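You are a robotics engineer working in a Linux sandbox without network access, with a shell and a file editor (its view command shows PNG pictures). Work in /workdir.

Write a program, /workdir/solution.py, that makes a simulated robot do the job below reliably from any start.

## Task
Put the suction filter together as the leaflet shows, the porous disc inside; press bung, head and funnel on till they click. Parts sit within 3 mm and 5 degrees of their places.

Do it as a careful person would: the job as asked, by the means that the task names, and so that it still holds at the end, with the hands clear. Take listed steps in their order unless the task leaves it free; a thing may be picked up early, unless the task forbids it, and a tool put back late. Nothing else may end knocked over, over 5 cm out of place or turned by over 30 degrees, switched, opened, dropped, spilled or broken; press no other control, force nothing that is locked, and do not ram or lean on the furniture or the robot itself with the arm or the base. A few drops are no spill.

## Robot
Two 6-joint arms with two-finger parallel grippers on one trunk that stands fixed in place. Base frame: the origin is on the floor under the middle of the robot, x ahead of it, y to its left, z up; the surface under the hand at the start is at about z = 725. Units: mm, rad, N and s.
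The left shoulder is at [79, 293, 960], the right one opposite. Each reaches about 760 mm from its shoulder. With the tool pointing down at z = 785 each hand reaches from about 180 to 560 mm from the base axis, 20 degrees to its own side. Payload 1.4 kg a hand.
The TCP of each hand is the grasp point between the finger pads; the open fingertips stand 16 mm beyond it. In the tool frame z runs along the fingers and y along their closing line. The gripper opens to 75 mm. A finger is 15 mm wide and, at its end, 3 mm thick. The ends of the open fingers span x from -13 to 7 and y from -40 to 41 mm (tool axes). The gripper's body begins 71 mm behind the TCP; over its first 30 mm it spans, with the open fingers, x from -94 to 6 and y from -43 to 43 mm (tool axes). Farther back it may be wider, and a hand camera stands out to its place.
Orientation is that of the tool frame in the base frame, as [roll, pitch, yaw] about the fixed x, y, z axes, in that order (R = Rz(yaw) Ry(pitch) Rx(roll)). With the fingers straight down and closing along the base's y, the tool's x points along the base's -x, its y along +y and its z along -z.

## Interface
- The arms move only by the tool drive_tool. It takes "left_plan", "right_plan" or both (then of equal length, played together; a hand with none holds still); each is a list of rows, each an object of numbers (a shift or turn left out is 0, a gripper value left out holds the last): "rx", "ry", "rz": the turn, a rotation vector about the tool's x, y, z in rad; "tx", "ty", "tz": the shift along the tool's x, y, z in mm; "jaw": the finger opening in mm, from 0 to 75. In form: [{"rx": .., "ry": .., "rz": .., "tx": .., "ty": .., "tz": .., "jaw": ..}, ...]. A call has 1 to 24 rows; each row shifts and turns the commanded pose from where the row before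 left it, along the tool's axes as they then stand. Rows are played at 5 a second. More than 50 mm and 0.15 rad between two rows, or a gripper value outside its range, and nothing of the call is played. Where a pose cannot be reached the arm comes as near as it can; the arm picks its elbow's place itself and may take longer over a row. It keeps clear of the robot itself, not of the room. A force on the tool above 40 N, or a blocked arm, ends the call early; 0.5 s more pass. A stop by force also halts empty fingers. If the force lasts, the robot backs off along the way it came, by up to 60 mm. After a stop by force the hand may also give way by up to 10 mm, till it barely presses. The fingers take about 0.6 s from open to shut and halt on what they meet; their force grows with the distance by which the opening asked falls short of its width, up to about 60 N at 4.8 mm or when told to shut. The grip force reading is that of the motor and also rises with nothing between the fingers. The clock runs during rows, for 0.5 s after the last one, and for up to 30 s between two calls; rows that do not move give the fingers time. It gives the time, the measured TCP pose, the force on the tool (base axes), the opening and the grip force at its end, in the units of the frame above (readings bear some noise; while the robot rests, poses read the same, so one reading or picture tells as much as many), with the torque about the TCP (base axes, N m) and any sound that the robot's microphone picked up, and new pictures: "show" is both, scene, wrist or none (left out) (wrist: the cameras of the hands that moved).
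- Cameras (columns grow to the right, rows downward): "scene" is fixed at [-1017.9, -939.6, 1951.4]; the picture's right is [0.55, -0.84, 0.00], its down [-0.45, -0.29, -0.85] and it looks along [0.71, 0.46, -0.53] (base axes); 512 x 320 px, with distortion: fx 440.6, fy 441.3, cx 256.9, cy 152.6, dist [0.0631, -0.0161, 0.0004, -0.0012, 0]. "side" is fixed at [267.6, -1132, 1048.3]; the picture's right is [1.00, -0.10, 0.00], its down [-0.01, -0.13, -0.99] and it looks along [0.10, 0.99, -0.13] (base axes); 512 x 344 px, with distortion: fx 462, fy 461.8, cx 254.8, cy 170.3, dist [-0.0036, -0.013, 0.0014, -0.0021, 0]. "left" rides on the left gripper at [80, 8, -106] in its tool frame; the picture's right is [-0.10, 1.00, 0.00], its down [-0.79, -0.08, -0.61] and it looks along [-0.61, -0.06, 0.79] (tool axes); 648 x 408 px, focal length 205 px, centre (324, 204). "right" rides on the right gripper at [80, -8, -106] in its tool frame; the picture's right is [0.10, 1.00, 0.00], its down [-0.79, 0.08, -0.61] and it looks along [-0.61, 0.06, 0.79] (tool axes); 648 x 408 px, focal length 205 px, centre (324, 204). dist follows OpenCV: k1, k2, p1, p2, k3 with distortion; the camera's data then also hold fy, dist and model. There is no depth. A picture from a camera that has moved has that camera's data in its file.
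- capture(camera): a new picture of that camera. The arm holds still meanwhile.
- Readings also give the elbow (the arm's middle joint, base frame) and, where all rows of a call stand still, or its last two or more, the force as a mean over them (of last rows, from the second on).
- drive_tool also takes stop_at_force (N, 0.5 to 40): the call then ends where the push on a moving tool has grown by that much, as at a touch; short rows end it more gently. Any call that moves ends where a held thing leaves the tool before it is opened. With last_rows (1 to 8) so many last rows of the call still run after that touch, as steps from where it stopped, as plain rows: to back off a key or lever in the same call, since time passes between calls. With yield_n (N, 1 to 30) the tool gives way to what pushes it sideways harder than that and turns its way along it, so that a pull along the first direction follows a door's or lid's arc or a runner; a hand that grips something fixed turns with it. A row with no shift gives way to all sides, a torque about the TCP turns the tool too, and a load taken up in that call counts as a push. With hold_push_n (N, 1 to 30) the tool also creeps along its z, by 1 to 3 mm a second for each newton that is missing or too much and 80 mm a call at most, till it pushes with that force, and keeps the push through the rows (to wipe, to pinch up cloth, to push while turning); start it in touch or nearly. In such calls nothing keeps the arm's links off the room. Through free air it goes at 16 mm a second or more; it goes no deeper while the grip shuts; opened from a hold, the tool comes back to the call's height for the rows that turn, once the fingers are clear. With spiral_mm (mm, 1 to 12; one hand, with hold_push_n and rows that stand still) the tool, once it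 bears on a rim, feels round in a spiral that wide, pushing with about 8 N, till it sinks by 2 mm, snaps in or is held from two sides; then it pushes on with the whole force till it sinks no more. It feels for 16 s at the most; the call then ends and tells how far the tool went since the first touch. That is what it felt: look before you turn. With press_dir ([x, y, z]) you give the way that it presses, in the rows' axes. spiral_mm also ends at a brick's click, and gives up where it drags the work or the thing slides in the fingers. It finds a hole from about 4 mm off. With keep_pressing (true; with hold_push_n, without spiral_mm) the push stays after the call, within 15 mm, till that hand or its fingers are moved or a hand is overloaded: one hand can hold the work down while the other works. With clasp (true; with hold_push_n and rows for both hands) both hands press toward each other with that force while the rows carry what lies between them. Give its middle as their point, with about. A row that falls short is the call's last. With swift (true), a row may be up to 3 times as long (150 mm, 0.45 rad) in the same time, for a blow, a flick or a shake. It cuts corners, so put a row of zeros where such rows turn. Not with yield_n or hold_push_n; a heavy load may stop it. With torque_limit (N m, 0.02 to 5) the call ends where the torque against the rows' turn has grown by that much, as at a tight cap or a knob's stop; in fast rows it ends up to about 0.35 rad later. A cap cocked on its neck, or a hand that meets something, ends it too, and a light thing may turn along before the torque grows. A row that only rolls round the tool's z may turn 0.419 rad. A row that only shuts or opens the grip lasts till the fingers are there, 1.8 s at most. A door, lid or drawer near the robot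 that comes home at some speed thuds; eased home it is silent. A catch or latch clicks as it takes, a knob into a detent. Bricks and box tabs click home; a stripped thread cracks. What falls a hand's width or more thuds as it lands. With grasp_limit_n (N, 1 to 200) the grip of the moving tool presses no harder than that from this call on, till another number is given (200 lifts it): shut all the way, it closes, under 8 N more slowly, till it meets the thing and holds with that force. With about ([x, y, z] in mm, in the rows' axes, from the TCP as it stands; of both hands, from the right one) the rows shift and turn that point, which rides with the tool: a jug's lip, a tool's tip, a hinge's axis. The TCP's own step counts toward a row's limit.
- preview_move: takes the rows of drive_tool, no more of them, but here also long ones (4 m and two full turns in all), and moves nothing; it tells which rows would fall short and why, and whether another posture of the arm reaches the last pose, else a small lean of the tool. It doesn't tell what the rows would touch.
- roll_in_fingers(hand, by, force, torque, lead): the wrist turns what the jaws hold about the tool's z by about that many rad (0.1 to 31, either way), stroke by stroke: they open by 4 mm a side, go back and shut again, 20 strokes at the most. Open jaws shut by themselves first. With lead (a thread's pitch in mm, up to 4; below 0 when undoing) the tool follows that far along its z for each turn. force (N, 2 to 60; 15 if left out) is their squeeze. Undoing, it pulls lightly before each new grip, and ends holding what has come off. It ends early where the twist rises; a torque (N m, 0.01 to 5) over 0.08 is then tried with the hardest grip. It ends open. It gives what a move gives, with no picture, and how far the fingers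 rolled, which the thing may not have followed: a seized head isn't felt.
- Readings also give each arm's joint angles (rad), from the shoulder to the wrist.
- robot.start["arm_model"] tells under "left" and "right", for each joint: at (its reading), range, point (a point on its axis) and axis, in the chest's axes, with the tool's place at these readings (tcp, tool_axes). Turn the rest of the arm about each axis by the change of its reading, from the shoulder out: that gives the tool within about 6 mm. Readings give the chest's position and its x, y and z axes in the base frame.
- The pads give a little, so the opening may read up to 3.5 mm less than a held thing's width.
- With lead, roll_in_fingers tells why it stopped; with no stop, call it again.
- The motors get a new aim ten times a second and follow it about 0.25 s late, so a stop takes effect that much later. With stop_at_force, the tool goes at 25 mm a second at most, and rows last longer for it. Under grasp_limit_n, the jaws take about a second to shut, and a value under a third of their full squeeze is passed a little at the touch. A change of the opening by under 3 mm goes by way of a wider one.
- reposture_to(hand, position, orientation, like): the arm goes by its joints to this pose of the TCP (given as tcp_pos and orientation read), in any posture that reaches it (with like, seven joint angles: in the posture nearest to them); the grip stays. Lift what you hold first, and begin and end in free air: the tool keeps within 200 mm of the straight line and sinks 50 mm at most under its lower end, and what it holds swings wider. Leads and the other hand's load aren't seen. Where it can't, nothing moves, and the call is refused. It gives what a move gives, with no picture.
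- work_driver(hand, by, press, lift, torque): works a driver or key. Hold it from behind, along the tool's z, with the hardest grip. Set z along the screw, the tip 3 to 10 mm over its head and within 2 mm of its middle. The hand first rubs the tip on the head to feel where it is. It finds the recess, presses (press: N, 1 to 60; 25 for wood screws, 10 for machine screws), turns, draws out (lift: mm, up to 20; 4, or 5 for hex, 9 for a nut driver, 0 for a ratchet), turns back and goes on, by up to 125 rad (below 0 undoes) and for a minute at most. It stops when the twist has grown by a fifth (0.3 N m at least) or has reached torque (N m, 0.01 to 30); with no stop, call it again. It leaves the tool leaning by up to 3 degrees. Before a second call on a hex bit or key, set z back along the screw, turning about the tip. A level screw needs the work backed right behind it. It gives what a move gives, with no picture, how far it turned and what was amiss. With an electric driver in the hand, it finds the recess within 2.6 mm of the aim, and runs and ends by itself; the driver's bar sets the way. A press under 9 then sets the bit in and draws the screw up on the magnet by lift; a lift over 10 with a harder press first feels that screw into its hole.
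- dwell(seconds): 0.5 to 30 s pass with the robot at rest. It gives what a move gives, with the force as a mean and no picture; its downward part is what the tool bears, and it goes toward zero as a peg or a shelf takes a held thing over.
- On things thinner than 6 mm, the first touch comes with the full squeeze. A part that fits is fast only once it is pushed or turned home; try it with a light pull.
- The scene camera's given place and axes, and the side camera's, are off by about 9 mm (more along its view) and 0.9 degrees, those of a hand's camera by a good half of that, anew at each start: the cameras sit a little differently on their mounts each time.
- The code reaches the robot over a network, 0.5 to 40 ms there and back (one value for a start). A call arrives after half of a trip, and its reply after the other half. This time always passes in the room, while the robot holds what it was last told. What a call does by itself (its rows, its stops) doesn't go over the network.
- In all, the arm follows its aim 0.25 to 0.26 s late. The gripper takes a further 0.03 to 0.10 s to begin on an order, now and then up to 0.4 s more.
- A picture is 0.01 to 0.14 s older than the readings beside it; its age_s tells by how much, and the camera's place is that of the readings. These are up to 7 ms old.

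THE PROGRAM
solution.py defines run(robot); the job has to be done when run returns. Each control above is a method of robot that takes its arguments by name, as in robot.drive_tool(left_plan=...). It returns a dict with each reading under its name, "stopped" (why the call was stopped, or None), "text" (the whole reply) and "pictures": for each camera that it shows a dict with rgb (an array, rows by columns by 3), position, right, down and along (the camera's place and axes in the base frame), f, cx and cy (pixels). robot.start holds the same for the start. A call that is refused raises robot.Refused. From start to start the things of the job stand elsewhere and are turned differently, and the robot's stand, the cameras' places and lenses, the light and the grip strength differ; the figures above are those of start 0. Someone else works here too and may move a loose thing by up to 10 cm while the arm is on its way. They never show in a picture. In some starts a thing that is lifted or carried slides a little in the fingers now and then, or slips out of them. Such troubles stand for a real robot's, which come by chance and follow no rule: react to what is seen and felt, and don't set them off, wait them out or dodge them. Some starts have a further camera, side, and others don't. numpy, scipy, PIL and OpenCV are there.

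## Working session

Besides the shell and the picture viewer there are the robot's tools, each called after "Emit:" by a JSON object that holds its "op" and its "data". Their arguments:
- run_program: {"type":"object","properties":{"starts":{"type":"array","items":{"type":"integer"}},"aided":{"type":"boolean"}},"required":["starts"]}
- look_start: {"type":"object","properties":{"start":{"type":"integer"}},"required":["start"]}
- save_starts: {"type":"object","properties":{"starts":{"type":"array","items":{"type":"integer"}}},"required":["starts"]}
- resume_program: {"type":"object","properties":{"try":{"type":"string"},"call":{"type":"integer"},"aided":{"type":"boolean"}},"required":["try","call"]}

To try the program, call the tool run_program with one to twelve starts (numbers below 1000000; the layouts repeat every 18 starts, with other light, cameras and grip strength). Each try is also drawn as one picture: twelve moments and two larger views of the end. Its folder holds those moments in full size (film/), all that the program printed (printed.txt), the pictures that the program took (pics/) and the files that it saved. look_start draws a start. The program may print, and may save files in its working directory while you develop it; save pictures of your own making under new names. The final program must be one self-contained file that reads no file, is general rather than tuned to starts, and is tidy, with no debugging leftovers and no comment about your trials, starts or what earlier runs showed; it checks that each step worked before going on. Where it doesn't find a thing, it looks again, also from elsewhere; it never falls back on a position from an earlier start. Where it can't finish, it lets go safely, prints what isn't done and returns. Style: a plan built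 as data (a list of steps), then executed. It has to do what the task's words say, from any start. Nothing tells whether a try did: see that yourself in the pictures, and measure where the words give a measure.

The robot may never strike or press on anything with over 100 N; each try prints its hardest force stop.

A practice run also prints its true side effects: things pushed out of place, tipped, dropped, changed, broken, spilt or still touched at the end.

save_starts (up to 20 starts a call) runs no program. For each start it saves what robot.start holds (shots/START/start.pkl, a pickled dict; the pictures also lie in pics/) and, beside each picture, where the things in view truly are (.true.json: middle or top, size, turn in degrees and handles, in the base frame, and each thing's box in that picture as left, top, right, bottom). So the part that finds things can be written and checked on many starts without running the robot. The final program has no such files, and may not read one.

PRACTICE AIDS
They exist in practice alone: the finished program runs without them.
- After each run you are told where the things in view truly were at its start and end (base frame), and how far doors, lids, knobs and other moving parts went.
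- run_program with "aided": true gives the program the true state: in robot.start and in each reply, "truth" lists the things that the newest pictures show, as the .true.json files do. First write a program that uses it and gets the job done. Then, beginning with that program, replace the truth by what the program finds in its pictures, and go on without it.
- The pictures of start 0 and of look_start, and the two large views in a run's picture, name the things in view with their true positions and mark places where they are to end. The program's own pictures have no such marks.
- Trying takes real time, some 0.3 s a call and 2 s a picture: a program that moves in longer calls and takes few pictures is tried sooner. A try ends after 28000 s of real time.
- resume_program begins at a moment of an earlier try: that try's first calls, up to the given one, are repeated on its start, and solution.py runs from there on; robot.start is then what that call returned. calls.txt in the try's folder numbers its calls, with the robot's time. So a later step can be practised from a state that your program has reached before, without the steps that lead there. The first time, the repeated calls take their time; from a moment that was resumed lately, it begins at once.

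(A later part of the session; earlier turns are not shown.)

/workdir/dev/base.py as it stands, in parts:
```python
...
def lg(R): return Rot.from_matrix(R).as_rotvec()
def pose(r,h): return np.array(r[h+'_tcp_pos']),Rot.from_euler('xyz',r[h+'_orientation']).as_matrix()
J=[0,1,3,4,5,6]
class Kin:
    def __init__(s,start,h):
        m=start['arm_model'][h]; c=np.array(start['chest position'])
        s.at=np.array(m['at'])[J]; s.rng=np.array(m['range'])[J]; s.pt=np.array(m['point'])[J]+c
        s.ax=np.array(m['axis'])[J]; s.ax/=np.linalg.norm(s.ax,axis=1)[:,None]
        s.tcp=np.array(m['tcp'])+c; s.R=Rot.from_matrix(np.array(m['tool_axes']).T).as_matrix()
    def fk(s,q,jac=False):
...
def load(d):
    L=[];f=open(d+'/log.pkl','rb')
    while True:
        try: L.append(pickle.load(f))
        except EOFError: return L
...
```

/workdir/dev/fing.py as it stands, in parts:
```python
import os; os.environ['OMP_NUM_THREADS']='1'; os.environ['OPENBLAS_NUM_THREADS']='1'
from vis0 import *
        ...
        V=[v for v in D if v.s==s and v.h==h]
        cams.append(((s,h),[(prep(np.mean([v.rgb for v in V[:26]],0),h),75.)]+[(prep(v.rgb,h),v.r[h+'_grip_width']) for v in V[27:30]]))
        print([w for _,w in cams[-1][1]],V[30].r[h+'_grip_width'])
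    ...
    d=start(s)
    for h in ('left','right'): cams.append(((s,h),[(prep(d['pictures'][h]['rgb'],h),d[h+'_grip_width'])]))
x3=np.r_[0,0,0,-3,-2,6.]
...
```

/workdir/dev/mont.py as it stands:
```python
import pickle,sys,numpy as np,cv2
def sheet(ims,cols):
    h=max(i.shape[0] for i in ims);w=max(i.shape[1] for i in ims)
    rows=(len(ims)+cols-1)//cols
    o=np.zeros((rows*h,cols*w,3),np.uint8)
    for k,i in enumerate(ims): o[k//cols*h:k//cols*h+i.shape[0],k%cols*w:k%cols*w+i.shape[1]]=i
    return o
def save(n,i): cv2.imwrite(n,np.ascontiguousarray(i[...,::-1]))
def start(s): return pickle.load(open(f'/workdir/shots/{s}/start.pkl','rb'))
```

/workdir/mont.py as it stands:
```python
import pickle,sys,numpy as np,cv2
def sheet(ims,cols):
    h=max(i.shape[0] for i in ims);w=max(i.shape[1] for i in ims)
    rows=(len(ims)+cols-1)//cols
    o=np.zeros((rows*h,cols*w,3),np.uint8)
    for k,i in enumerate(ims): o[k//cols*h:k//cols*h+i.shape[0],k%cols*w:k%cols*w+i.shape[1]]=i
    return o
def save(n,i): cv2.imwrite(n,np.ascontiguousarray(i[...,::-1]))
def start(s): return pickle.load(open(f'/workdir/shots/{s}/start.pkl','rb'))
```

```bash
mkdir -p /workdir/src; cd /workdir/src; cat > a_geometry.py <<'E'
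"""Puts the suction filter together: bung, head, disc, funnel and lid, one on top of the other.

The arms' readings are some degrees off, so each hand calibrates itself as it goes: its camera against
its own fingers, its joints against the outline of the green board. All places are kept in the board's
frame: origin on the table under its middle, x away from the robot, z up; units are mm, rad and N.
The parts are solids of revolution and are found by fitting their contours to the hand cameras' pictures.
"""
from dataclasses import dataclass, field

import cv2
import numpy as np
from scipy.spatial.transform import Rotation

cv2.setNumThreads(1)

TABLE_Z = 725.0
BOARD_HALF = np.array([115.0, 250.0])
BOARD_TOP = 8.0
FOOT_AT = np.array([27.0, 0.0, BOARD_TOP])
FOOT_HALF = np.array([52.0, 70.0])
FOOT_TOP = 22.0
UP = np.array([0.0, 0.0, 1.0])
DEG = np.pi / 180


class Setback(Exception):
    """An attempt went wrong in a way that a fresh look and another attempt may mend."""


# ---------------------------------------------------------------------------------------------- geometry

def norm(v):
    return np.linalg.norm(v, axis=-1)


def dot(a, b):
    return (a * b).sum(-1)


def unit(v):
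    return v / (norm(v)[..., None] + 1e-12)


def turn(rotvec):
    """Rotation matrices of rotation vectors."""
    rotvec = np.array(rotvec, float)
    return Rotation.from_rotvec(rotvec.reshape(-1, 3)).as_matrix().reshape(rotvec.shape + (3,))


def rotvec_of(matrix):
    return Rotation.from_matrix(matrix.reshape(-1, 3, 3)).as_rotvec().reshape(matrix.shape[:-1])


def angle_between(a, b):
    return np.arctan2(norm(np.cross(a, b)), dot(a, b))


def swing(a, b):
    """The least rotation that takes the direction a to b."""
    return turn(unit(np.cross(a, b) + [0, 1e-9, 0]) * angle_between(a, b)[..., None])


def frame(axes=np.eye(3), origin=(0, 0, 0)):
    """Homogeneous transforms; both arguments may be batches."""
    origin = np.asarray(origin, float)
    pose = np.zeros(np.broadcast_shapes(axes.shape[:-2], origin.shape[:-1]) + (4, 4))
    pose[..., :3, :3], pose[..., :3, 3], pose[..., 3, 3] = axes, origin, 1
    return pose


def origin_of(pose):
    return pose[..., :3, 3]


def axes_of(pose):
    return pose[..., :3, :3]


def axis_of(pose):
    return pose[..., :3, 2]


def inverse(pose):
    return np.linalg.inv(pose)


def carry(pose, points):
    """Points (n, 3) given in a frame, or in each of a batch of frames, as seen from outside."""
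    return points @ np.swapaxes(axes_of(pose), -1, -2) + origin_of(pose)[..., None, :]


def shifted(pose, by):
    return frame(axes_of(pose), origin_of(pose) + by)


def nudged(pose, change):
    """The pose turned about its own origin by change[:3] and shifted by change[3:], in outer axes."""
    return frame(turn(change[..., :3]) @ axes_of(pose), origin_of(pose) + change[..., 3:])


def change_between(start, end):
    """The change with which nudged() takes start to end."""
    spin = rotvec_of(axes_of(end) @ np.swapaxes(axes_of(start), -1, -2))
    return np.concatenate([spin, origin_of(end) - origin_of(start)], -1)


def pointing_down(heading, lean):
    """Tool axes with the fingers down, then leant so that they point that far toward the heading."""
    heading, lean = np.asarray(heading, float)[..., None], np.asarray(lean, float)[..., None]
    return turn(heading * UP) @ turn(lean * [0, -1, 0]) @ np.diag([-1.0, 1.0, -1.0])


def box_distance(points, middle, half):
    """Signed distance to a box, in as many dimensions as the points have."""
    beyond = abs(points - middle) - half
    return norm(np.maximum(beyond, 0)) + np.minimum(beyond.max(-1), 0)


def ground_height(points):
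    """Height of the table, the board or the foot's plate under the points."""
    on_board = (abs(points[..., :2]) < BOARD_HALF).all(-1)
    on_foot = (abs(points[..., :2] - FOOT_AT[:2]) < FOOT_HALF).all(-1)
    return np.where(on_foot, FOOT_TOP, on_board * BOARD_TOP)


# -------------------------------------------------------------------------------------------- kinematics

class Chain:
    """One arm as its motors read it, in the base frame: a waist, three parallel joints and a wrist."""

    def __init__(self, model, chest):
        self.live = norm(np.array(model["axis"])) > 0.5
        self.at = np.array(model["at"])[self.live]
        self.limits = np.array(model["range"])[self.live]
        self.points = np.array(model["point"])[self.live] + chest
        self.axes = unit(np.array(model["axis"])[self.live])
        self.tool = frame(turn(rotvec_of(np.array(model["tool_axes"]).T)), np.array(model["tcp"]) + chest)

    def links(self, joints):
        """How far each link has moved from where the model has it."""
        spins = turn((joints - self.at)[..., None] * self.axes)
        steps = frame(spins, self.points - (spins @ self.points[..., None])[..., 0])
        moved = [steps[..., 0, :, :]]
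        for index in range(1, 6):
            moved.append(moved[-1] @ steps[..., index, :, :])
        return moved

    def forward(self, joints):
        return self.links(joints)[-1] @ self.tool

    def jacobian(self, joints):
        """Turn and shift of the tool (rows) for a turn of each joint (columns)."""
        return change_between(self.forward(joints), self.forward(joints + 1e-5 * np.eye(6))).T / 1e-5

    def solve(self, pose):
        """The joints for tool poses, and how far they are from their ends: below zero when out of reach."""
        waist, yaw_axis, roll_axis = self.points[0], self.axes[4], self.axes[5]
        wrist0 = self.points[5] + roll_axis * dot(self.points[4] - self.points[5], roll_axis)
        moved = pose @ inverse(self.tool)
        wrist = carry(moved, wrist0[None])[..., 0, :]
        out0, out = np.cross(self.axes[1], UP), unit((wrist - waist) * [1, 1, 0])
        heading = np.arctan2(np.cross(out0, out)[..., 2], dot(out0, out))

        def flat(vector, outward=out0):
            return dot(vector, outward) + 1j * vector[..., 2]

        upper, fore = flat(self.points[2] - self.points[1]), flat(self.points[3] - self.points[2])
        pitch = np.angle(flat(axes_of(moved) @ roll_axis, out) / flat(roll_axis))
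        reach = (flat(wrist - waist, out) - flat(self.points[1] - waist)
                 - flat(wrist0 - self.points[3]) * np.exp(1j * pitch))
        cosine = (abs(reach) ** 2 + abs(upper) ** 2 - abs(fore) ** 2) / (2 * abs(reach) * abs(upper))
        shoulder = np.angle(reach / upper * np.exp(1j * np.arccos(np.clip(cosine, -1, 1))))
        elbow = np.angle((reach - upper * np.exp(1j * shoulder)) / fore)
        arm = turn(heading[..., None] * UP) @ turn(-pitch[..., None] * self.axes[1])
        rest = np.swapaxes(arm, -1, -2) @ axes_of(moved)
        third = np.cross(yaw_axis, roll_axis)
        yaw = np.arctan2(dot(third, rest @ roll_axis), dot(roll_axis, rest @ roll_axis))
        roll = np.arctan2(dot(third, yaw_axis @ rest), dot(yaw_axis, yaw_axis @ rest))
        joints = self.at + np.stack([heading * self.axes[0, 2], -shoulder, shoulder - elbow, elbow - pitch,
                                     yaw, roll], -1)
        middle = self.limits.mean(1)
        joints = (joints - middle + np.pi) % (2 * np.pi) - np.pi + middle
        return joints, np.minimum(self.slack(joints), 10 * (0.995 - cosine))

    def slack(self, joints):
        return np.minimum(joints - self.limits[:, 0], self.limits[:, 1] - joints).min(-1)


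class Calibration:
    """Learns, from sightings of the board, where a tool truly is for a given reading.

    The unknowns are the joints' offsets, the joints' gains, the stand of the arm and the seat of the hand."""

    SPREAD = np.r_[np.array([1, 1.5, 1.5, 3.5, 2.5, 2.5]) * DEG, [0.008] * 6,
                   np.array([0.8, 1, 4]) * DEG, 35, 35, 8, [0.25 * DEG] * 3, [0.8] * 3]
    JITTER = np.diag(np.r_[[0.14 * DEG] * 3, [0.6] * 3] ** 2)

    def __init__(self, chain):
        self.chain = chain
        self.base = frame()
        self.values = np.zeros(len(self.SPREAD))
        self.covariance = np.eye(len(self.SPREAD))
        self.sightings = []

    def corrections(self, joints, values):
        """The transforms that go before and after a read pose to make it the true one."""
        offset, gain, stand, seat = np.split(values * self.SPREAD, 4, -1)
        waist = frame(origin=self.chain.points[0])
        bent = self.chain.forward(joints + offset + gain * (joints - self.chain.at))
        before = self.base @ nudged(waist, stand) @ inverse(waist) @ bent @ inverse(self.chain.forward(joints))
        return before, nudged(frame(), seat)

    def true_pose(self, read, values=None):
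        before, after = self.corrections(self.chain.solve(read)[0], self.values if values is None else values)
        return before @ read @ after

    def read_pose(self, true):
        joints = self.chain.at
        for _ in range(3):
            before, after = self.corrections(joints, self.values)
            read = inverse(before) @ true @ inverse(after)
            joints = self.chain.solve(read)[0]
        return read

    def linearised(self, reads, mount):
        """The camera's poses for readings, and how they change with the unknowns."""
        cameras = self.true_pose(reads) @ mount
        varied = self.true_pose(reads, (self.values + 1e-3 * np.eye(len(self.values)))[:, None]) @ mount
        return cameras, change_between(cameras, varied).transpose(1, 2, 0) / 1e-3

    def predict(self, read, mount):
        """The camera's pose for a reading, with its covariance."""
        (camera,), (slope,) = self.linearised(read[None], mount)
        return camera, slope @ self.covariance @ slope.T + self.JITTER

    def learn(self, read, mount, sighting):
        camera, rows, targets = sighting
        whiten = np.linalg.inv(np.linalg.cholesky(np.eye(6) + rows @ self.JITTER @ rows.T))
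        self.sightings.append((read, camera, whiten @ rows, whiten @ targets))
        reads, seen, rows, targets = map(np.array, zip(*self.sightings))
        for step in range(4):
            cameras, slopes = self.linearised(reads, mount)
            misses = (rows @ change_between(seen, cameras)[..., None])[..., 0] - targets
            trust = 1 / np.sqrt(1 + (step > 1) * dot(misses, misses) / 40)
            slope = (rows @ slopes * trust[:, None, None]).reshape(-1, len(self.values))
            self.covariance = np.linalg.inv(slope.T @ slope + np.eye(len(self.values)))
            self.values = self.values - self.covariance @ (slope.T @ (misses * trust[:, None]).ravel() + self.values)


E
cat > b_vision.py <<'E'
# ------------------------------------------------------------------------------------------------ shapes

RED, BLUE, YELLOW, CREAM, WHITE, STEEL, GREEN = range(7)


class Shape:
    """A solid of revolution about z. Its profile is a list of (radius, height, colour from there on) that
    runs outward along the underside, up the outside and back inward."""

    def __init__(self, *profile):
        profile = np.array(profile, float)
        self.corners, self.colours = profile[:, :2], profile[:, 2].astype(int)
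        self.runs = np.roll(self.corners, -1, 0) - self.corners
        self.normals = unit(self.runs[:, ::-1] * [1, -1])
        self.radius, self.height = self.corners.max(0)
        rings = [(r, z, a) for r, z in self.corners if r > 0
                 for a in np.linspace(0, 2 * np.pi, max(14, int(2 * r)), endpoint=False)]
        r, z, a = np.array(rings).T
        self.rims = np.c_[r * np.cos(a), r * np.sin(a), z]
        self.rim_tangents = np.c_[-np.sin(a), np.cos(a), 0 * a]

    def middle(self, pose):
        return origin_of(pose) + axis_of(pose) * self.height / 2

    def contour(self, eye):
        """Points and tangents of the rims, and of the outline of the walls as seen from the eye."""
        points, tangents = [self.rims], [self.rim_tangents]
        for corner, run, normal in zip(self.corners, self.runs, self.normals):
            if normal[0] < 0.3 or norm(run) < 3:
                continue
            cosine = (dot(normal, corner) - normal[1] * eye[2]) / (normal[0] * norm(eye[:2]))
            if abs(cosine) >= 1:
                continue
            count = int(norm(run) / 3)
            places = corner + run * (np.arange(count)[:, None] + 0.5) / count + 0.02 * normal
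            for angle in np.arctan2(eye[1], eye[0]) + np.arccos(cosine) * np.array([-1, 1]):
                plane = np.array([[np.cos(angle), np.sin(angle), 0], UP])
                points.append(places @ plane)
                tangents.append(np.tile(unit(run) @ plane, (count, 1)))
        return np.vstack(points), np.vstack(tangents)

    def cast(self, eye, rays):
        """How far unit rays from the eye run till they meet the shape, and the colour there (-1: none)."""
        across, along = self.normals.T
        level = dot(self.normals, self.corners) - along * eye[2]
        a = across ** 2 * (1 - rays[:, 2:] ** 2) - (along * rays[:, 2:]) ** 2 + 1e-15
        b = across ** 2 * (rays[:, :2] @ eye[:2])[:, None] + level * along * rays[:, 2:]
        c = across ** 2 * dot(eye[:2], eye[:2]) - level ** 2
        root = np.sqrt(np.maximum(b * b - a * c, 0))
        ranges = np.stack([-b - root, -b + root]) / a
        x, y, z = (eye[k] + ranges * rays[:, k:k + 1] for k in range(3))
        r, z = np.hypot(x, y) - self.corners[:, 0], z - self.corners[:, 1]
        share = (r * self.runs[:, 0] + z * self.runs[:, 1]) / dot(self.runs, self.runs)
        met = (abs(r * across + z * along) < 0.005) & (share >= 0) & (share <= 1) & (ranges > 0)
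        ranges = np.where(met, ranges, np.inf).min(0)
        nearest = ranges.min(1)
        return nearest, np.where(np.isfinite(nearest), self.colours[ranges.argmin(1)], -1)

    def distance(self, pose, points):
        """Signed distance from the cylinders that the outer walls enclose."""
        local = (points - origin_of(pose)) @ axes_of(pose)
        flat = np.stack([np.hypot(local[..., 0], local[..., 1]), local[..., 2]], -1)
        return np.min([box_distance(flat, [0, z + rise / 2], [r + max(flare, 0), rise / 2])
                       for (r, z), (flare, rise) in zip(self.corners, self.runs) if rise > 0], 0)

    def resting(self, middles, axis):
        """Poses with that axis in which the shape touches the ground, its middle over the given places."""
        poses = frame(swing(UP, axis), middles * [1, 1, 0] - axis * self.height / 2)
        rims = carry(poses, self.rims[::2] * [0.94, 0.94, 1])
        return shifted(poses, (ground_height(rims) - rims[..., 2]).max(-1)[..., None] * UP)


# ---------------------------------------------------------------------------------------------- pictures

# Outlines of the left hand's open fingers as its camera sees them, in tool axes; the right hand mirrors them.
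FINGER_OUTLINES = (
    np.array([[-21.4, 60.1, -68.6], [3.7, 62.0, -67.3], [5.1, 60.9, -49.7], [5.8, 44.7, -12.7], [5.0, 40.2, 15.4],
              [4.6, 37.4, 15.9], [-7.4, 37.4, 12.6], [-59.9, 40.1, -48.9]]),
    np.array([[-52.8, -39.5, -39.1], [-7.3, -37.6, 15.0], [5.9, -38.0, 16.3], [4.8, -40.9, 14.5], [5.3, -45.2, -11.5],
              [5.3, -63.0, -53.6], [5.2, -63.1, -61.5], [-55.4, -62.5, -61.9]]))
WIDE_OPEN = 75.0


def ramp(value, low, high):
    return np.clip((value - low) / (high - low), 0, 1)


def sample(image, pixels):
    """The image at pixel places (..., 2), interpolated."""
    places = pixels.reshape(-1, pixels.shape[-2], 2).astype(np.float32)
    values = cv2.remap(image, places, None, cv2.INTER_LINEAR, borderMode=cv2.BORDER_REPLICATE)
    return values.reshape(pixels.shape[:-1] + image.shape[2:])


def peak_near(values, index):
    """For each row, where the parabola through the values around the index peaks."""
    index = np.clip(index, 1, values.shape[1] - 2)
    low, top, high = (values[np.arange(len(values)), index + k] for k in (-1, 0, 1))
    return index + np.clip((low - high) / (2 * np.minimum(low - 2 * top + high, -1e-6)), -1, 1)


def likeness(rgb):
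    """How well white-balanced pixels fit each colour, from 0 to 1; the colours make a new first axis."""
    red, green, blue = np.log(np.moveaxis(rgb, -1, 0) + 4)
    warm, cool = red - green, blue - green
    light = ramp(green, 3.3, 3.9)
    return np.stack([
        ramp(warm, 0.4, 0.75) * ramp(cool, -0.9, -0.6),
        ramp(cool, 0.1, 0.32) * ramp(-warm, 0.1, 0.3),
        ramp(-cool, 0.45, 0.85) * ramp(warm, -0.25, -0.05) * ramp(-warm, -0.7, -0.5),
        ramp(-cool - 0.3 * warm, 0.0, 0.09) * ramp(cool, -0.55, -0.4) * ramp(-abs(warm), -0.38, -0.22) * light,
        ramp(-abs(cool), -0.3, -0.15) * ramp(-abs(warm), -0.45, -0.25) * light,
        np.ones_like(red),
        ramp(-warm, 0.2, 0.35) * ramp(-cool, 0.05, 0.15)])


class View:
    """A hand camera's picture, white-balanced on the table, with the camera's pose in the board's frame."""

    def __init__(self, picture, read, jaw, side):
        self.read, self.jaw, self.side = read, jaw, side
        self.focal, self.centre = picture["f"], np.array([picture["cx"], picture["cy"]]) - 0.5
        self.raw = picture["rgb"]
        rgb = self.raw.astype(np.float32)
        small = cv2.resize(rgb, None, fx=0.25, fy=0.25, interpolation=cv2.INTER_AREA).reshape(-1, 3)
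        pale = small[small.min(1) > 0.6 * small.max(1)]
        pale = pale[pale.mean(1) >= 0.6 * np.percentile(pale.mean(1), 97)]
        cast = np.median(pale / pale.mean(1, keepdims=True), 0)
        self.rgb = (rgb / cast * 200 / np.percentile(pale.mean(1), 70)).astype(np.float32)
        self.size = np.array(rgb.shape[1::-1])
        self.colours = likeness(cv2.GaussianBlur(self.rgb, (0, 0), 0.8))
        self.camera = self.mount = self.sighting = self.cover = None

    @property
    def tool(self):
        return self.camera @ inverse(self.mount)

    def project(self, points, camera=None):
        camera = self.camera if camera is None else camera
        local = (points - origin_of(camera)) @ axes_of(camera)
        return self.centre + self.focal * local[..., :2] / np.maximum(local[..., 2:], 1)

    def rays(self, pixels):
        return unit(np.c_[(pixels - self.centre) / self.focal, np.ones(len(pixels))]) @ axes_of(self.camera).T

    def frames(self, pixels):
        return ((pixels > 4) & (pixels < self.size - 5)).all(-1)

    def edge(self, points, tangents, camera=None):
        """Where points of an edge show, the edge's normals there, and how a shift moves them along those."""
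        pixels = self.project(points, camera)
        normals = unit(self.project(points + 0.05 * tangents, camera) - pixels)[:, ::-1] * [-1, 1]
        moved = self.project(points[:, None] + 0.01 * np.eye(3), camera) - pixels[:, None]
        return pixels, normals, dot(moved, normals[:, None]) / 0.01

    def finger_outlines(self):
        return [(outline + [0, sign * (self.jaw - WIDE_OPEN) / 2, 0]) * [1, self.side, 1]
                for outline, sign in zip(FINGER_OUTLINES, (1, -1))]

    def set_mount(self, mount):
        """Sets the camera's pose on the tool and marks what the fingers (1) and the hand's body (2) cover."""
        self.mount = mount
        self.cover = np.zeros(self.size[::-1], np.uint8)
        near, far = self.finger_outlines()
        body = np.array([[-45, 75, -200], [-45, 52, -68], [-45, -52, -68], [-45, -75, -200]])
        slide = np.array([[0, 20, -90], [0, 20, -60], [0, -34, -60], [0, -34, -90]]) + [0, self.jaw / 2, 0]
        for outline, mark in ((near, 1), (np.vstack([far, far[0] - [20, 0, 25]]), 1), (body, 2),
                              (slide * [1, self.side, 1], 2)):
            polygon = [self.project(outline, mount).round().astype(np.int32)]
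            cv2.fillPoly(self.cover, polygon, mark)
            cv2.polylines(self.cover, polygon, True, mark, 5)

    def shows(self, points):
        """Whether points lie in the picture, not hidden by the hand."""
        pixels = self.project(points)
        column, row = np.moveaxis(np.clip(pixels.round(), 0, self.size - 1).astype(int), -1, 0)
        local = (points - origin_of(self.tool)) @ axes_of(self.tool)
        before_fingers = (abs(local[..., 1]) < self.jaw / 2 + 1.5) | (local[..., 0] > 6) & (local[..., 2] < 16)
        return self.frames(pixels) & (self.cover[row, column] <= before_fingers)


def fit_mount(views, nominal):
    """The camera's true pose on the tool, from the outline of the open fingers in its pictures."""
    view = views[0]
    image = np.mean([each.raw for each in views], 0).max(2).astype(np.float32)
    points, tangents = [], []
    for outline in view.finger_outlines():
        for start, end in zip(outline, outline[1:]):
            count = max(1, int(norm(view.project(end, nominal) - view.project(start, nominal)) / 5))
            points += list(start + (end - start) * np.arange(1, count + 1)[:, None] / (count + 1))
            tangents += [unit(end - start) * view.side] * count
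    points, tangents = np.array(points), np.array(tangents)

    normals = view.edge(points, tangents, nominal)[1]
    shifts = np.mgrid[-14:15:1.5, -14:15:1.5, -24:25:2].reshape(3, -1).T @ axes_of(nominal).T
    pixels = view.project(points - shifts[:, None], nominal)
    smooth = np.log(np.clip(cv2.GaussianBlur(image, (0, 0), 1.5), 40, 130))
    contrast = (sample(smooth, pixels + 3 * normals) - sample(smooth, pixels - 3 * normals)).sum(1)
    mount = shifted(nominal, shifts[contrast.argmax()])

    prior = np.diag(np.r_[[0.3 * DEG] * 3, [6.0] * 3] ** -2)
    for reach in (4, 3, 2, 2, 1.5):
        pixels, normals, slopes = view.edge(points, tangents, mount)
        steps = np.arange(-reach - 1, reach + 1.1, 0.5)
        profile = sample(image, pixels[:, None] + normals[:, None] * steps[:, None])
        rise = profile[:, 4:] + profile[:, 3:-1] - profile[:, 1:-3] - profile[:, :-4]
        misses = peak_near(rise, rise.argmax(1)) / 2 - reach
        weights = ramp(rise.max(1), 15, 55) / (1 + (4 * misses / reach) ** 2) / 0.5 ** 2
        rows = -np.c_[np.cross(points - origin_of(mount), slopes), slopes]
        mount = nudged(mount, np.linalg.solve((rows.T * weights) @ rows + prior,
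                                              (rows.T * weights) @ misses + prior @ change_between(mount, nominal)))
    return mount


def board_outline(eye):
    """Points, tangents and outward directions along the board's outline as it is seen from the eye."""
    sides = []
    for outward in np.array([[1.0, 0, 0], [0, 1, 0], [-1, 0, 0], [0, -1, 0]]):
        tangent = np.cross(UP, outward)
        middle = outward * np.r_[BOARD_HALF, 0]
        middle[2] = BOARD_TOP * (dot(eye - middle, outward) < 0)
        half = abs(tangent[:2]) @ BOARD_HALF
        sides += [(middle + along * tangent, tangent, outward) for along in np.arange(5 - half, half - 4, 5)]
    return np.array(sides).transpose(1, 0, 2)


def find_board(views):
    """The rough pose of the board in the views' frame, or None: green inside its outline and pale outside."""
    points, _, outward = (values[::4] for values in board_outline(500 * UP))
    inner = np.vstack([points - 18 * outward, points[::2] * 0.7])
    places = np.mgrid[250:700:10, -350:351:10, TABLE_Z:TABLE_Z + 1].reshape(3, -1).T
    best, board = 0.25, None
    for heading in np.arange(-30, 31, 5) * DEG:
        poses = frame(turn(heading * UP), places)
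        shares = []
        for colour, ring in ((GREEN, inner), (WHITE, points + 18 * outward)):
            seen = [(view, view.project(carry(poses, ring))) for view in views]
            shares.append(np.mean([sample(view.colours[colour], pixels) * view.frames(pixels)
                                   for view, pixels in seen], (0, 2)))
        score = shares[0] * shares[1]
        if score.max() > best:
            best, board = score.max(), poses[score.argmax()]
    return board


def sight_board(view, camera, covariance):
    """Matches the board's outline, starting from a guess of the camera's pose.

    Gives (pose, rows, targets), which says that rows @ change = targets, within 1, for the change from
    that pose to the true one; or None where too little of the outline shows."""
    guess, prior = camera, np.linalg.inv(covariance)
    for share in (1, 0.5, 0.2, 0.05, 0):
        points, tangents, _ = board_outline(origin_of(camera))
        pixels, normals, slopes = view.edge(points, tangents, camera)
        rows = -np.c_[np.cross(points - origin_of(camera), slopes), slopes]
        framed = view.frames(pixels)
        if framed.sum() < 15:
            return None
        reach = np.ceil(2 + share * min(40, 3 * np.sqrt(dot(rows @ covariance, rows)[framed].max())))
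        steps = np.arange(-reach - 4, reach + 4.1, 0.5)
        profile = sample(view.rgb, pixels[:, None] + normals[:, None] * steps[:, None])
        red, like = profile[..., 0], likeness(profile)
        rise = red[:, 10:-6] + red[:, 9:-7] - red[:, 7:-9] - red[:, 6:-10]
        merit = rise * (like[GREEN, :, :-16] > 0.3) * (like[WHITE, :, 16:] > 0.7) * (red[:, 16:] > 80)
        found = framed & (merit.max(1) > 20)
        if found.sum() < 15:
            return None
        rows, misses = rows[found], (peak_near(rise, merit.argmax(1)) / 2 - reach)[found]
        change = np.zeros(6)
        for scale in reach * np.array([1, 0.5, 0.25, 0.15, 0.15]):
            weights = 1 / (1 + ((misses - rows @ change) / scale) ** 2) / max(0.8, reach / 4) ** 2
            change = np.linalg.solve((rows.T * weights) @ rows + prior,
                                     (rows.T * weights) @ misses + prior @ change_between(camera, guess))
        camera = nudged(camera, change)
    reduced = np.linalg.qr(np.c_[rows, misses - rows @ change] * np.sqrt(weights)[:, None], mode="r")
    return camera, reduced[:6, :6], reduced[:6, 6]


def blend_sighting(guess, covariance, sighting):
    """The most likely camera pose, given a guess and what the board's outline says."""
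    if sighting is None:
        return guess
    camera, rows, targets = sighting
    prior = np.linalg.inv(covariance)
    return nudged(camera, np.linalg.solve(rows.T @ rows + prior,
                                          rows.T @ targets + prior @ change_between(camera, guess)))


class Outline:
    """The edges of a shape that show in a view, with the colours that belong on their two sides."""

    def __init__(self, view, shape, pose, others=()):
        self.view = view
        eye = origin_of(view.camera)
        local_eye = (eye - origin_of(pose)) @ axes_of(pose)
        points, tangents = shape.contour(local_eye)
        facing = shape.cast(local_eye, unit(points - local_eye))[0] > norm(points - local_eye) - 0.7
        self.count = facing.sum()
        points, tangents = carry(pose, points[facing]), tangents[facing] @ axes_of(pose).T
        clear = view.shows(points)
        for other, place in others:
            if other.distance(place, np.linspace(eye, shape.middle(pose), 15)).min() < 60:
                ranges = other.cast((eye - origin_of(place)) @ axes_of(place), unit(points - eye) @ axes_of(place))[0]
                clear &= ranges > norm(points - eye) - 2
        self.points = points[clear]
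        self.pixels, self.normals, self.slopes = view.edge(self.points, tangents[clear])
        beside = np.vstack([self.pixels - 1.5 * self.normals, self.pixels + 1.5 * self.normals])
        self.sides = shape.cast(local_eye, view.rays(beside) @ axes_of(pose))[1].reshape(2, -1)
        self.inner = self.sides[0] == self.sides[1]
        self.scale = view.focal / max(30, dot(shape.middle(pose) - eye, axis_of(view.camera)))

    def colour_fit(self, pixels, gap):
        """How well the colours at that gap on both sides fit, were the edges at these pixels (..., n, 2)."""
        own = np.maximum(self.sides.max(0), 0)
        width, height = self.view.size
        stacked = self.view.colours.reshape(-1, width)
        stands_out = np.select([own <= YELLOW, own == CREAM], [0.8, 0.3], 0)
        fit = 1
        for side, sign in zip(self.sides, (-1, 1)):
            places = np.clip(pixels + sign * gap * self.normals, 0, self.view.size - 1)
            like = sample(stacked, places + own[:, None] * [0, height])
            fit = fit * np.where(side < 0, 1 - stands_out * like, np.where(own == CREAM, 0.4 + 0.6 * like, like))
        return fit

    def support(self, shifts, slack):
        """How much of the outline the picture bears out, give or take the slack, for each shift of the shape;
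        and how much it could."""
        if len(self.points) < 8:
            return np.zeros(len(shifts)), 0.0
        gap = max(1.5, slack * self.scale)
        pixels = self.view.project(self.points + shifts[:, None])
        low, high = (sample(self.view.rgb, pixels + sign * gap * self.normals) for sign in (-1, 1))
        contrast = norm(high - low) / (norm(high + low) / 2 + 60)
        weights = np.where(self.inner, 0.5, 1.0) / self.count
        return (ramp(contrast, 0.02, 0.14) * self.colour_fit(pixels, gap)) @ weights, weights.sum()

    def match(self, reach):
        """How far along their normals the edges are found (px, up to reach), and how much each find counts."""
        steps = np.arange(-np.ceil(reach) - 1, np.ceil(reach) + 1.1, 0.5)
        pixels = self.pixels + self.normals * steps[:, None, None]
        along = self.normals[:, ::-1] * [1, -1]
        profile = sum(sample(self.view.rgb, pixels + k * along) for k in (-1.3, 0, 1.3)) / 3
        rise = norm(profile[4:] + profile[3:-1] - profile[1:-3] - profile[:-4]).T
        strength = rise / (norm(profile[2:-2]).T + 60)
        peaks = (rise >= np.roll(rise, 1, 1)) & (rise >= np.roll(rise, -1, 1))
        peaks[:, [0, -1]] = False
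        worth = peaks * strength / (strength + 0.15) * ramp(strength, 0.02, 0.06) * self.colour_fit(pixels[2:-2], 2).T
        best = (worth * np.exp(-0.5 * (steps[2:-2] / reach) ** 2)).argmax(1)
        return steps[2] + peak_near(rise, best) / 2, worth[np.arange(len(best)), best]


def support(shape, pose, views, others=(), shifts=np.zeros((1, 3)), slack=0.8):
    """From 0 to 1, how well the views bear out that the shape is at the pose, for each shift of it."""
    found, possible = zip(*(Outline(view, shape, pose, others).support(shifts, slack) for view in views))
    return sum(found) / max(sum(possible), 0.35)


def fit_shape(shape, guess, views, others=(), shift=10.0, tilt=15 * DEG, reach=5.0):
    """Moves a shape from a guess till its edges lie on those in the views.

    shift (mm, one figure or one for each axis) and tilt tell how far off the guess may be."""
    centred = shifted(guess, axis_of(guess) * shape.height / 2)
    lowered = inverse(centred) @ guess
    prior = np.diag(np.r_[[tilt] * 3, np.ones(3) * shift] ** -2.0)
    pose = centred
    for span in reach * np.array([1, 1, 0.7, 0.5, 0.3, 0, 0]):
        rows, misses, worth, scales = [], [], [], []
        for view in views:
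            outline = Outline(view, shape, pose @ lowered, others)
            if len(outline.points) < 8:
                continue
            pixels = max(2.0, span * outline.scale)
            miss, weight = outline.match(pixels)
            rows.append(np.c_[np.cross(outline.points - origin_of(pose), outline.slopes), outline.slopes])
            misses.append(miss)
            worth.append(weight)
            scales.append(np.full(len(miss), pixels))
        if not rows:
            break
        rows, misses, worth, scales = map(np.concatenate, (rows, misses, worth, scales))
        change = np.zeros(6)
        for share in (1, 0.5, 0.25, 0.2):
            weights = worth / (1 + ((misses - rows @ change) / (share * scales)) ** 2) / (0.3 * scales) ** 2
            change = np.linalg.solve((rows.T * weights) @ rows + prior,
                                     (rows.T * weights) @ misses + prior @ change_between(pose, centred))
        pose = nudged(pose, change)
    return pose @ lowered


E
cd ../dev; cat > off.py <<'E'
import os; os.environ['OMP_NUM_THREADS']='1'; os.environ['OPENBLAS_NUM_THREADS']='1'
import glob,pickle,json,time,sys
from mont import *
from base import load
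for f in sorted(glob.glob('/workdir/src/*.py')): exec(compile(open(f).read(),f,'exec'))
np.set_printoptions(suppress=True,linewidth=200,precision=2)
def rd(r,h): return frame(Rotation.from_euler('xyz',r[h+'_orientation']).as_matrix(),r[h+'_tcp_pos'])
def camof(p): return frame(turn(rotvec_of(np.array([p['right'],p['down'],p['along']]).T)),p['position'])
def calibrate(L,nm=6,verbose=False):
    st=L[0][2]; V={'left':[],'right':[]}; nom={h:inverse(rd(st,h))@camof(st['pictures'][h]) for h in V}
    for i,(n,k,r) in enumerate(L):
        for h in V:
            if h in r['pictures'] and h+'_tcp_pos' in r:
                v=View(r['pictures'][h],frame(axes_of(camof(r['pictures'][h])@inverse(nom[h])),r[h+'_tcp_pos']),r[h+'_grip_width'],1 if h=='left' else -1); v.i=i; v.h=h; v.truth=r.get('truth'); V[h].append(v)
    for h in V: V[h][0].camera=V[h][0].read@nom[h]
    board=find_board([V[h][0] for h in V]); C={}
    for h in V:
        m=fit_mount(V[h][:nm],nom[h]); c=C[h]=Calibration(Chain(st['arm_model'][h],st['chest position'])); c.base=inverse(board)
        for v in V[h]:
            v.set_mount(m); g,cov=c.predict(v.read,m); v.sighting=sight_board(v,g,cov)
            if v.sighting: c.learn(v.read,m,v.sighting)
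            v.first=g
        for v in V[h]:
            g=c.predict(v.read,m)[0]; v.camera=blend_sighting(g,c.JITTER,v.sighting)
            if verbose: print(h,v.i,v.sighting is not None,change_between(v.first,v.camera)/np.r_[[DEG]*3,1,1,1],change_between(g,v.camera)/np.r_[[DEG]*3,1,1,1])
    return V,C,board
def draw(v,items,size=300,half=50):
    c=items[0][0].middle(items[0][1]); u=v.project(c); w=half*v.focal/max(40,dot(c-origin_of(v.camera),axis_of(v.camera))); s=size/2/w
    A=np.array([[-s,0,size/2+s*u[0]],[0,-s,size/2+s*u[1]]]); im=cv2.warpAffine(np.clip(v.rgb,0,255).astype(np.uint8),A,(size,size),flags=cv2.INTER_CUBIC)
    for k,(sh,p) in enumerate(items):
        o=Outline(v,sh,p,[x for j,x in enumerate(items) if j!=k])
        for q in o.pixels@A[:,:2].T+A[:,2]: cv2.circle(im,tuple((q*16).round().astype(int)),12,[(0,255,0),(255,0,255),(0,255,255)][min(k,2)],-1,cv2.LINE_AA,4)
    return im
E
cat > t1.py <<'E'
from off import *
L=load('../runs/004_start3'); st=L[0][2]
ch=Chain(st['arm_model']['left'],st['chest position']); q=ch.at+np.random.randn(5,6)*.4; print(abs(ch.solve(ch.forward(q))[0]-q).max(1)*1000)
ch=Chain(st['arm_model']['right'],st['chest position']); q=ch.at+np.random.randn(5,6)*.4; print(abs(ch.solve(ch.forward(q))[0]-q).max(1)*1000)
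t=time.time(); V,C,b=calibrate(L[:-4],verbose=True); print(b,time.time()-t)
for h in C: print(C[h].values)
E
python3 t1.py
```

```text
[0.01 0.   0.01 0.01 0.01]
[0.11 0.23 0.17 0.13 0.12]
left 0 True [ 0.56 -3.87 -0.21 -0.34  3.4  -5.93] [ 0.02 -0.04  0.01 -0.14  0.05  0.21]
left 3 True [-0.38  0.16 -0.14  0.81  0.34  0.41] [-0.02  0.03 -0.05  0.22  0.15 -0.12]
left 4 True [ 0.11 -0.02  0.03 -0.26  0.64 -0.12] [ 0.06  0.02  0.08  0.13 -0.11 -0.26]
left 5 True [ 0.07  0.09 -0.13 -0.48 -0.63 -1.36] [-0.09 -0.02 -0.1  -0.41 -0.21  0.48]
left 6 True [-0.03  0.1   0.09  0.    0.55 -0.67] [-0.    0.07  0.11 -0.03 -0.03 -0.39]
left 7 True [-0.07 -0.06  0.05  0.59  0.73 -0.08] [-0.09 -0.06  0.04 -0.08 -0.13  0.2 ]
left 8 True [-0.03  0.13 -0.04 -0.7  -0.84 -0.05] [-0.04  0.07 -0.1  -0.5  -0.19  0.12]
left 10 True [ 0.25  0.14 -0.13  1.26  2.14 -0.46] [ 0.14 -0.02  0.09  0.06  0.26 -0.01]
left 11 True [ 0.11  0.02  0.08  0.38  1.38 -0.42] [ 0.1  -0.    0.18  0.27  0.4  -0.43]
left 12 True [-0.07  0.06 -0.2  -0.32  0.97 -0.06] [ 0.09  0.07  0.04 -0.04  0.13 -0.37]
left 15 True [-0.1  -0.06 -0.14  0.44 -0.28  1.03] [-0.06 -0.06 -0.07  0.4  -0.44  0.48]
left 16 True [-0.1  -0.11 -0.16 -0.48  0.83 -0.02] [ 0.07  0.01 -0.04 -0.03  0.06 -0.39]
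left 17 True [-0.17 -0.1  -0.02 -0.37  0.46  0.46] [-0.03  0.03  0.01  0.18 -0.09 -0.16]
left 18 True [-0.24 -0.16 -0.05 -0.39  0.23  0.81] [-0.1   0.01 -0.   -0.04 -0.05  0.16]
left 21 True [-0.15 -0.15 -0.11 -0.31  0.44  0.61] [-0.08 -0.08 -0.06 -0.06 -0.1   0.24]
left 22 True [-0.06 -0.04 -0.13  0.03  0.26  0.21] [ 0.02 -0.03 -0.07  0.02 -0.13  0.04]
left 23 True [-0.1   0.04  0.02  0.1   0.8   0.13] [-0.05  0.04  0.05  0.11  0.48  0.02]
left 24 True [-0.13 -0.04 -0.15 -0.08 -0.1   0.35] [-0.07 -0.03 -0.09 -0.04 -0.04  0.2 ]
right 0 True [-0.35  5.1  -1.29 18.57  5.1   9.31] [ 0.05 -0.08 -0.01  0.43  0.03  0.02]
right 27 True [-0.86 -0.4   0.13 -1.28 -0.66 -0.85] [ 0.   -0.22  0.11  0.34  0.06  0.33]
right 28 True [ 0.01 -0.04 -0.22  0.31  0.32 -0.55] [ 0.12 -0.21 -0.14  0.62  0.18  0.09]
right 29 True [ 0.11  0.33  0.06 -2.09  0.06 -0.41] [-0.02  0.17  0.04 -0.86  0.05  0.27]
right 30 True [-0.1   0.24  0.23 -0.04 -0.84  0.  ] [-0.07 -0.14  0.05  0.36  0.01  0.15]
right 31 True [ 0.21  0.12  0.29 -0.44  0.22 -0.84] [ 0.09  0.07  0.25 -0.13  0.62 -0.26]
right 32 True [-0.23  0.14  0.16 -1.37 -1.62 -0.16] [-0.21  0.07  0.13 -0.33 -0.54  0.37]
right 34 True [-0.02  0.02  0.11 -1.   -0.14 -0.34] [-0.07 -0.    0.18 -0.16 -0.39  0.55]
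right 35 True [ 0.1  -0.14 -0.19  0.64  1.02 -1.77] [-0.17  0.08 -0.09 -0.05 -0.35 -0.68]
right 36 True [ 0.23 -0.12 -0.04  0.77  0.46 -1.22] [-0.12  0.03  0.05 -0.   -0.33 -0.18]
right 37 True [ 0.28 -0.26 -0.23  0.72  0.71 -0.16] [-0.09 -0.05 -0.2   0.53 -0.32 -0.19]
right 40 True [ 0.14  0.02 -0.33  0.85 -0.    0.24] [ 0.03  0.01 -0.15 -0.11 -0.47  0.31]
right 41 True [ 0.17  0.01  0.05  0.47  0.9  -0.65] [ 0.03  0.12  0.07 -0.47  0.33 -0.53]
right 42 True [ 0.01 -0.12 -0.04  0.58  1.59 -0.56] [-0.06  0.01  0.02  0.2   1.39 -0.64]
right 43 True [ 0.21 -0.29 -0.1   0.35 -0.76  0.67] [ 0.08 -0.04 -0.14  0.14 -0.23  0.25]
right 46 True [ 0.14  0.1  -0.09 -0.26 -0.72 -0.42] [ 0.04 -0.   -0.11  0.41 -0.   -0.15]
right 47 True [ 0.14  0.09  0.15 -1.54 -0.8  -0.39] [-0.01  0.07  0.05 -0.87 -0.09 -0.25]
right 48 True [ 0.11  0.15  0.15 -0.77 -0.16 -0.08] [-0.01  0.11  0.09 -0.66  0.03 -0.12]
right 49 True [ 0.28  0.1   0.09 -0.1  -0.02  0.17] [ 0.16  0.1   0.01 -0.27  0.11 -0.01]
right 52 True [ 0.18 -0.18 -0.19  1.31 -0.29  0.12] [ 0.12 -0.11 -0.15  0.56 -0.08  0.05]
right 53 True [ 0.06 -0.08 -0.03  0.07 -0.16  0.27] [ 0.02 -0.   -0.04 -0.01 -0.12  0.03]
right 54 True [-0.03 -0.08  0.04  0.27  0.28  0.23] [-0.05 -0.03  0.04  0.17  0.24  0.06]
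right 55 True [ 0.15 -0.18 -0.04  0.16 -0.01  0.65] [ 0.12 -0.12 -0.05  0.16  0.04  0.43]
[[  1.   0.   0. 390.]
 [  0.   1.   0. -50.]
 [  0.   0.   1. 725.]
 [  0.   0.   0.   1.]] 2.671929359436035
[ 0.04  0.36  0.27 -0.72  0.88  0.18  0.32  0.61 -0.23 -0.87 -0.69 -0.03  0.01 -1.15 -0.18  0.02  0.25  0.11 -0.5  -0.06 -0.08  1.38  0.26 -1.11]
[-0.01  0.25  0.58  1.57 -0.46  0.46  0.28  0.82 -0.07 -0.87 -1.26  0.09  0.35 -1.43 -0.02  1.03  0.17 -0.71 -0.14 -0.8  -0.06  0.36  0.42 -1.06]
```

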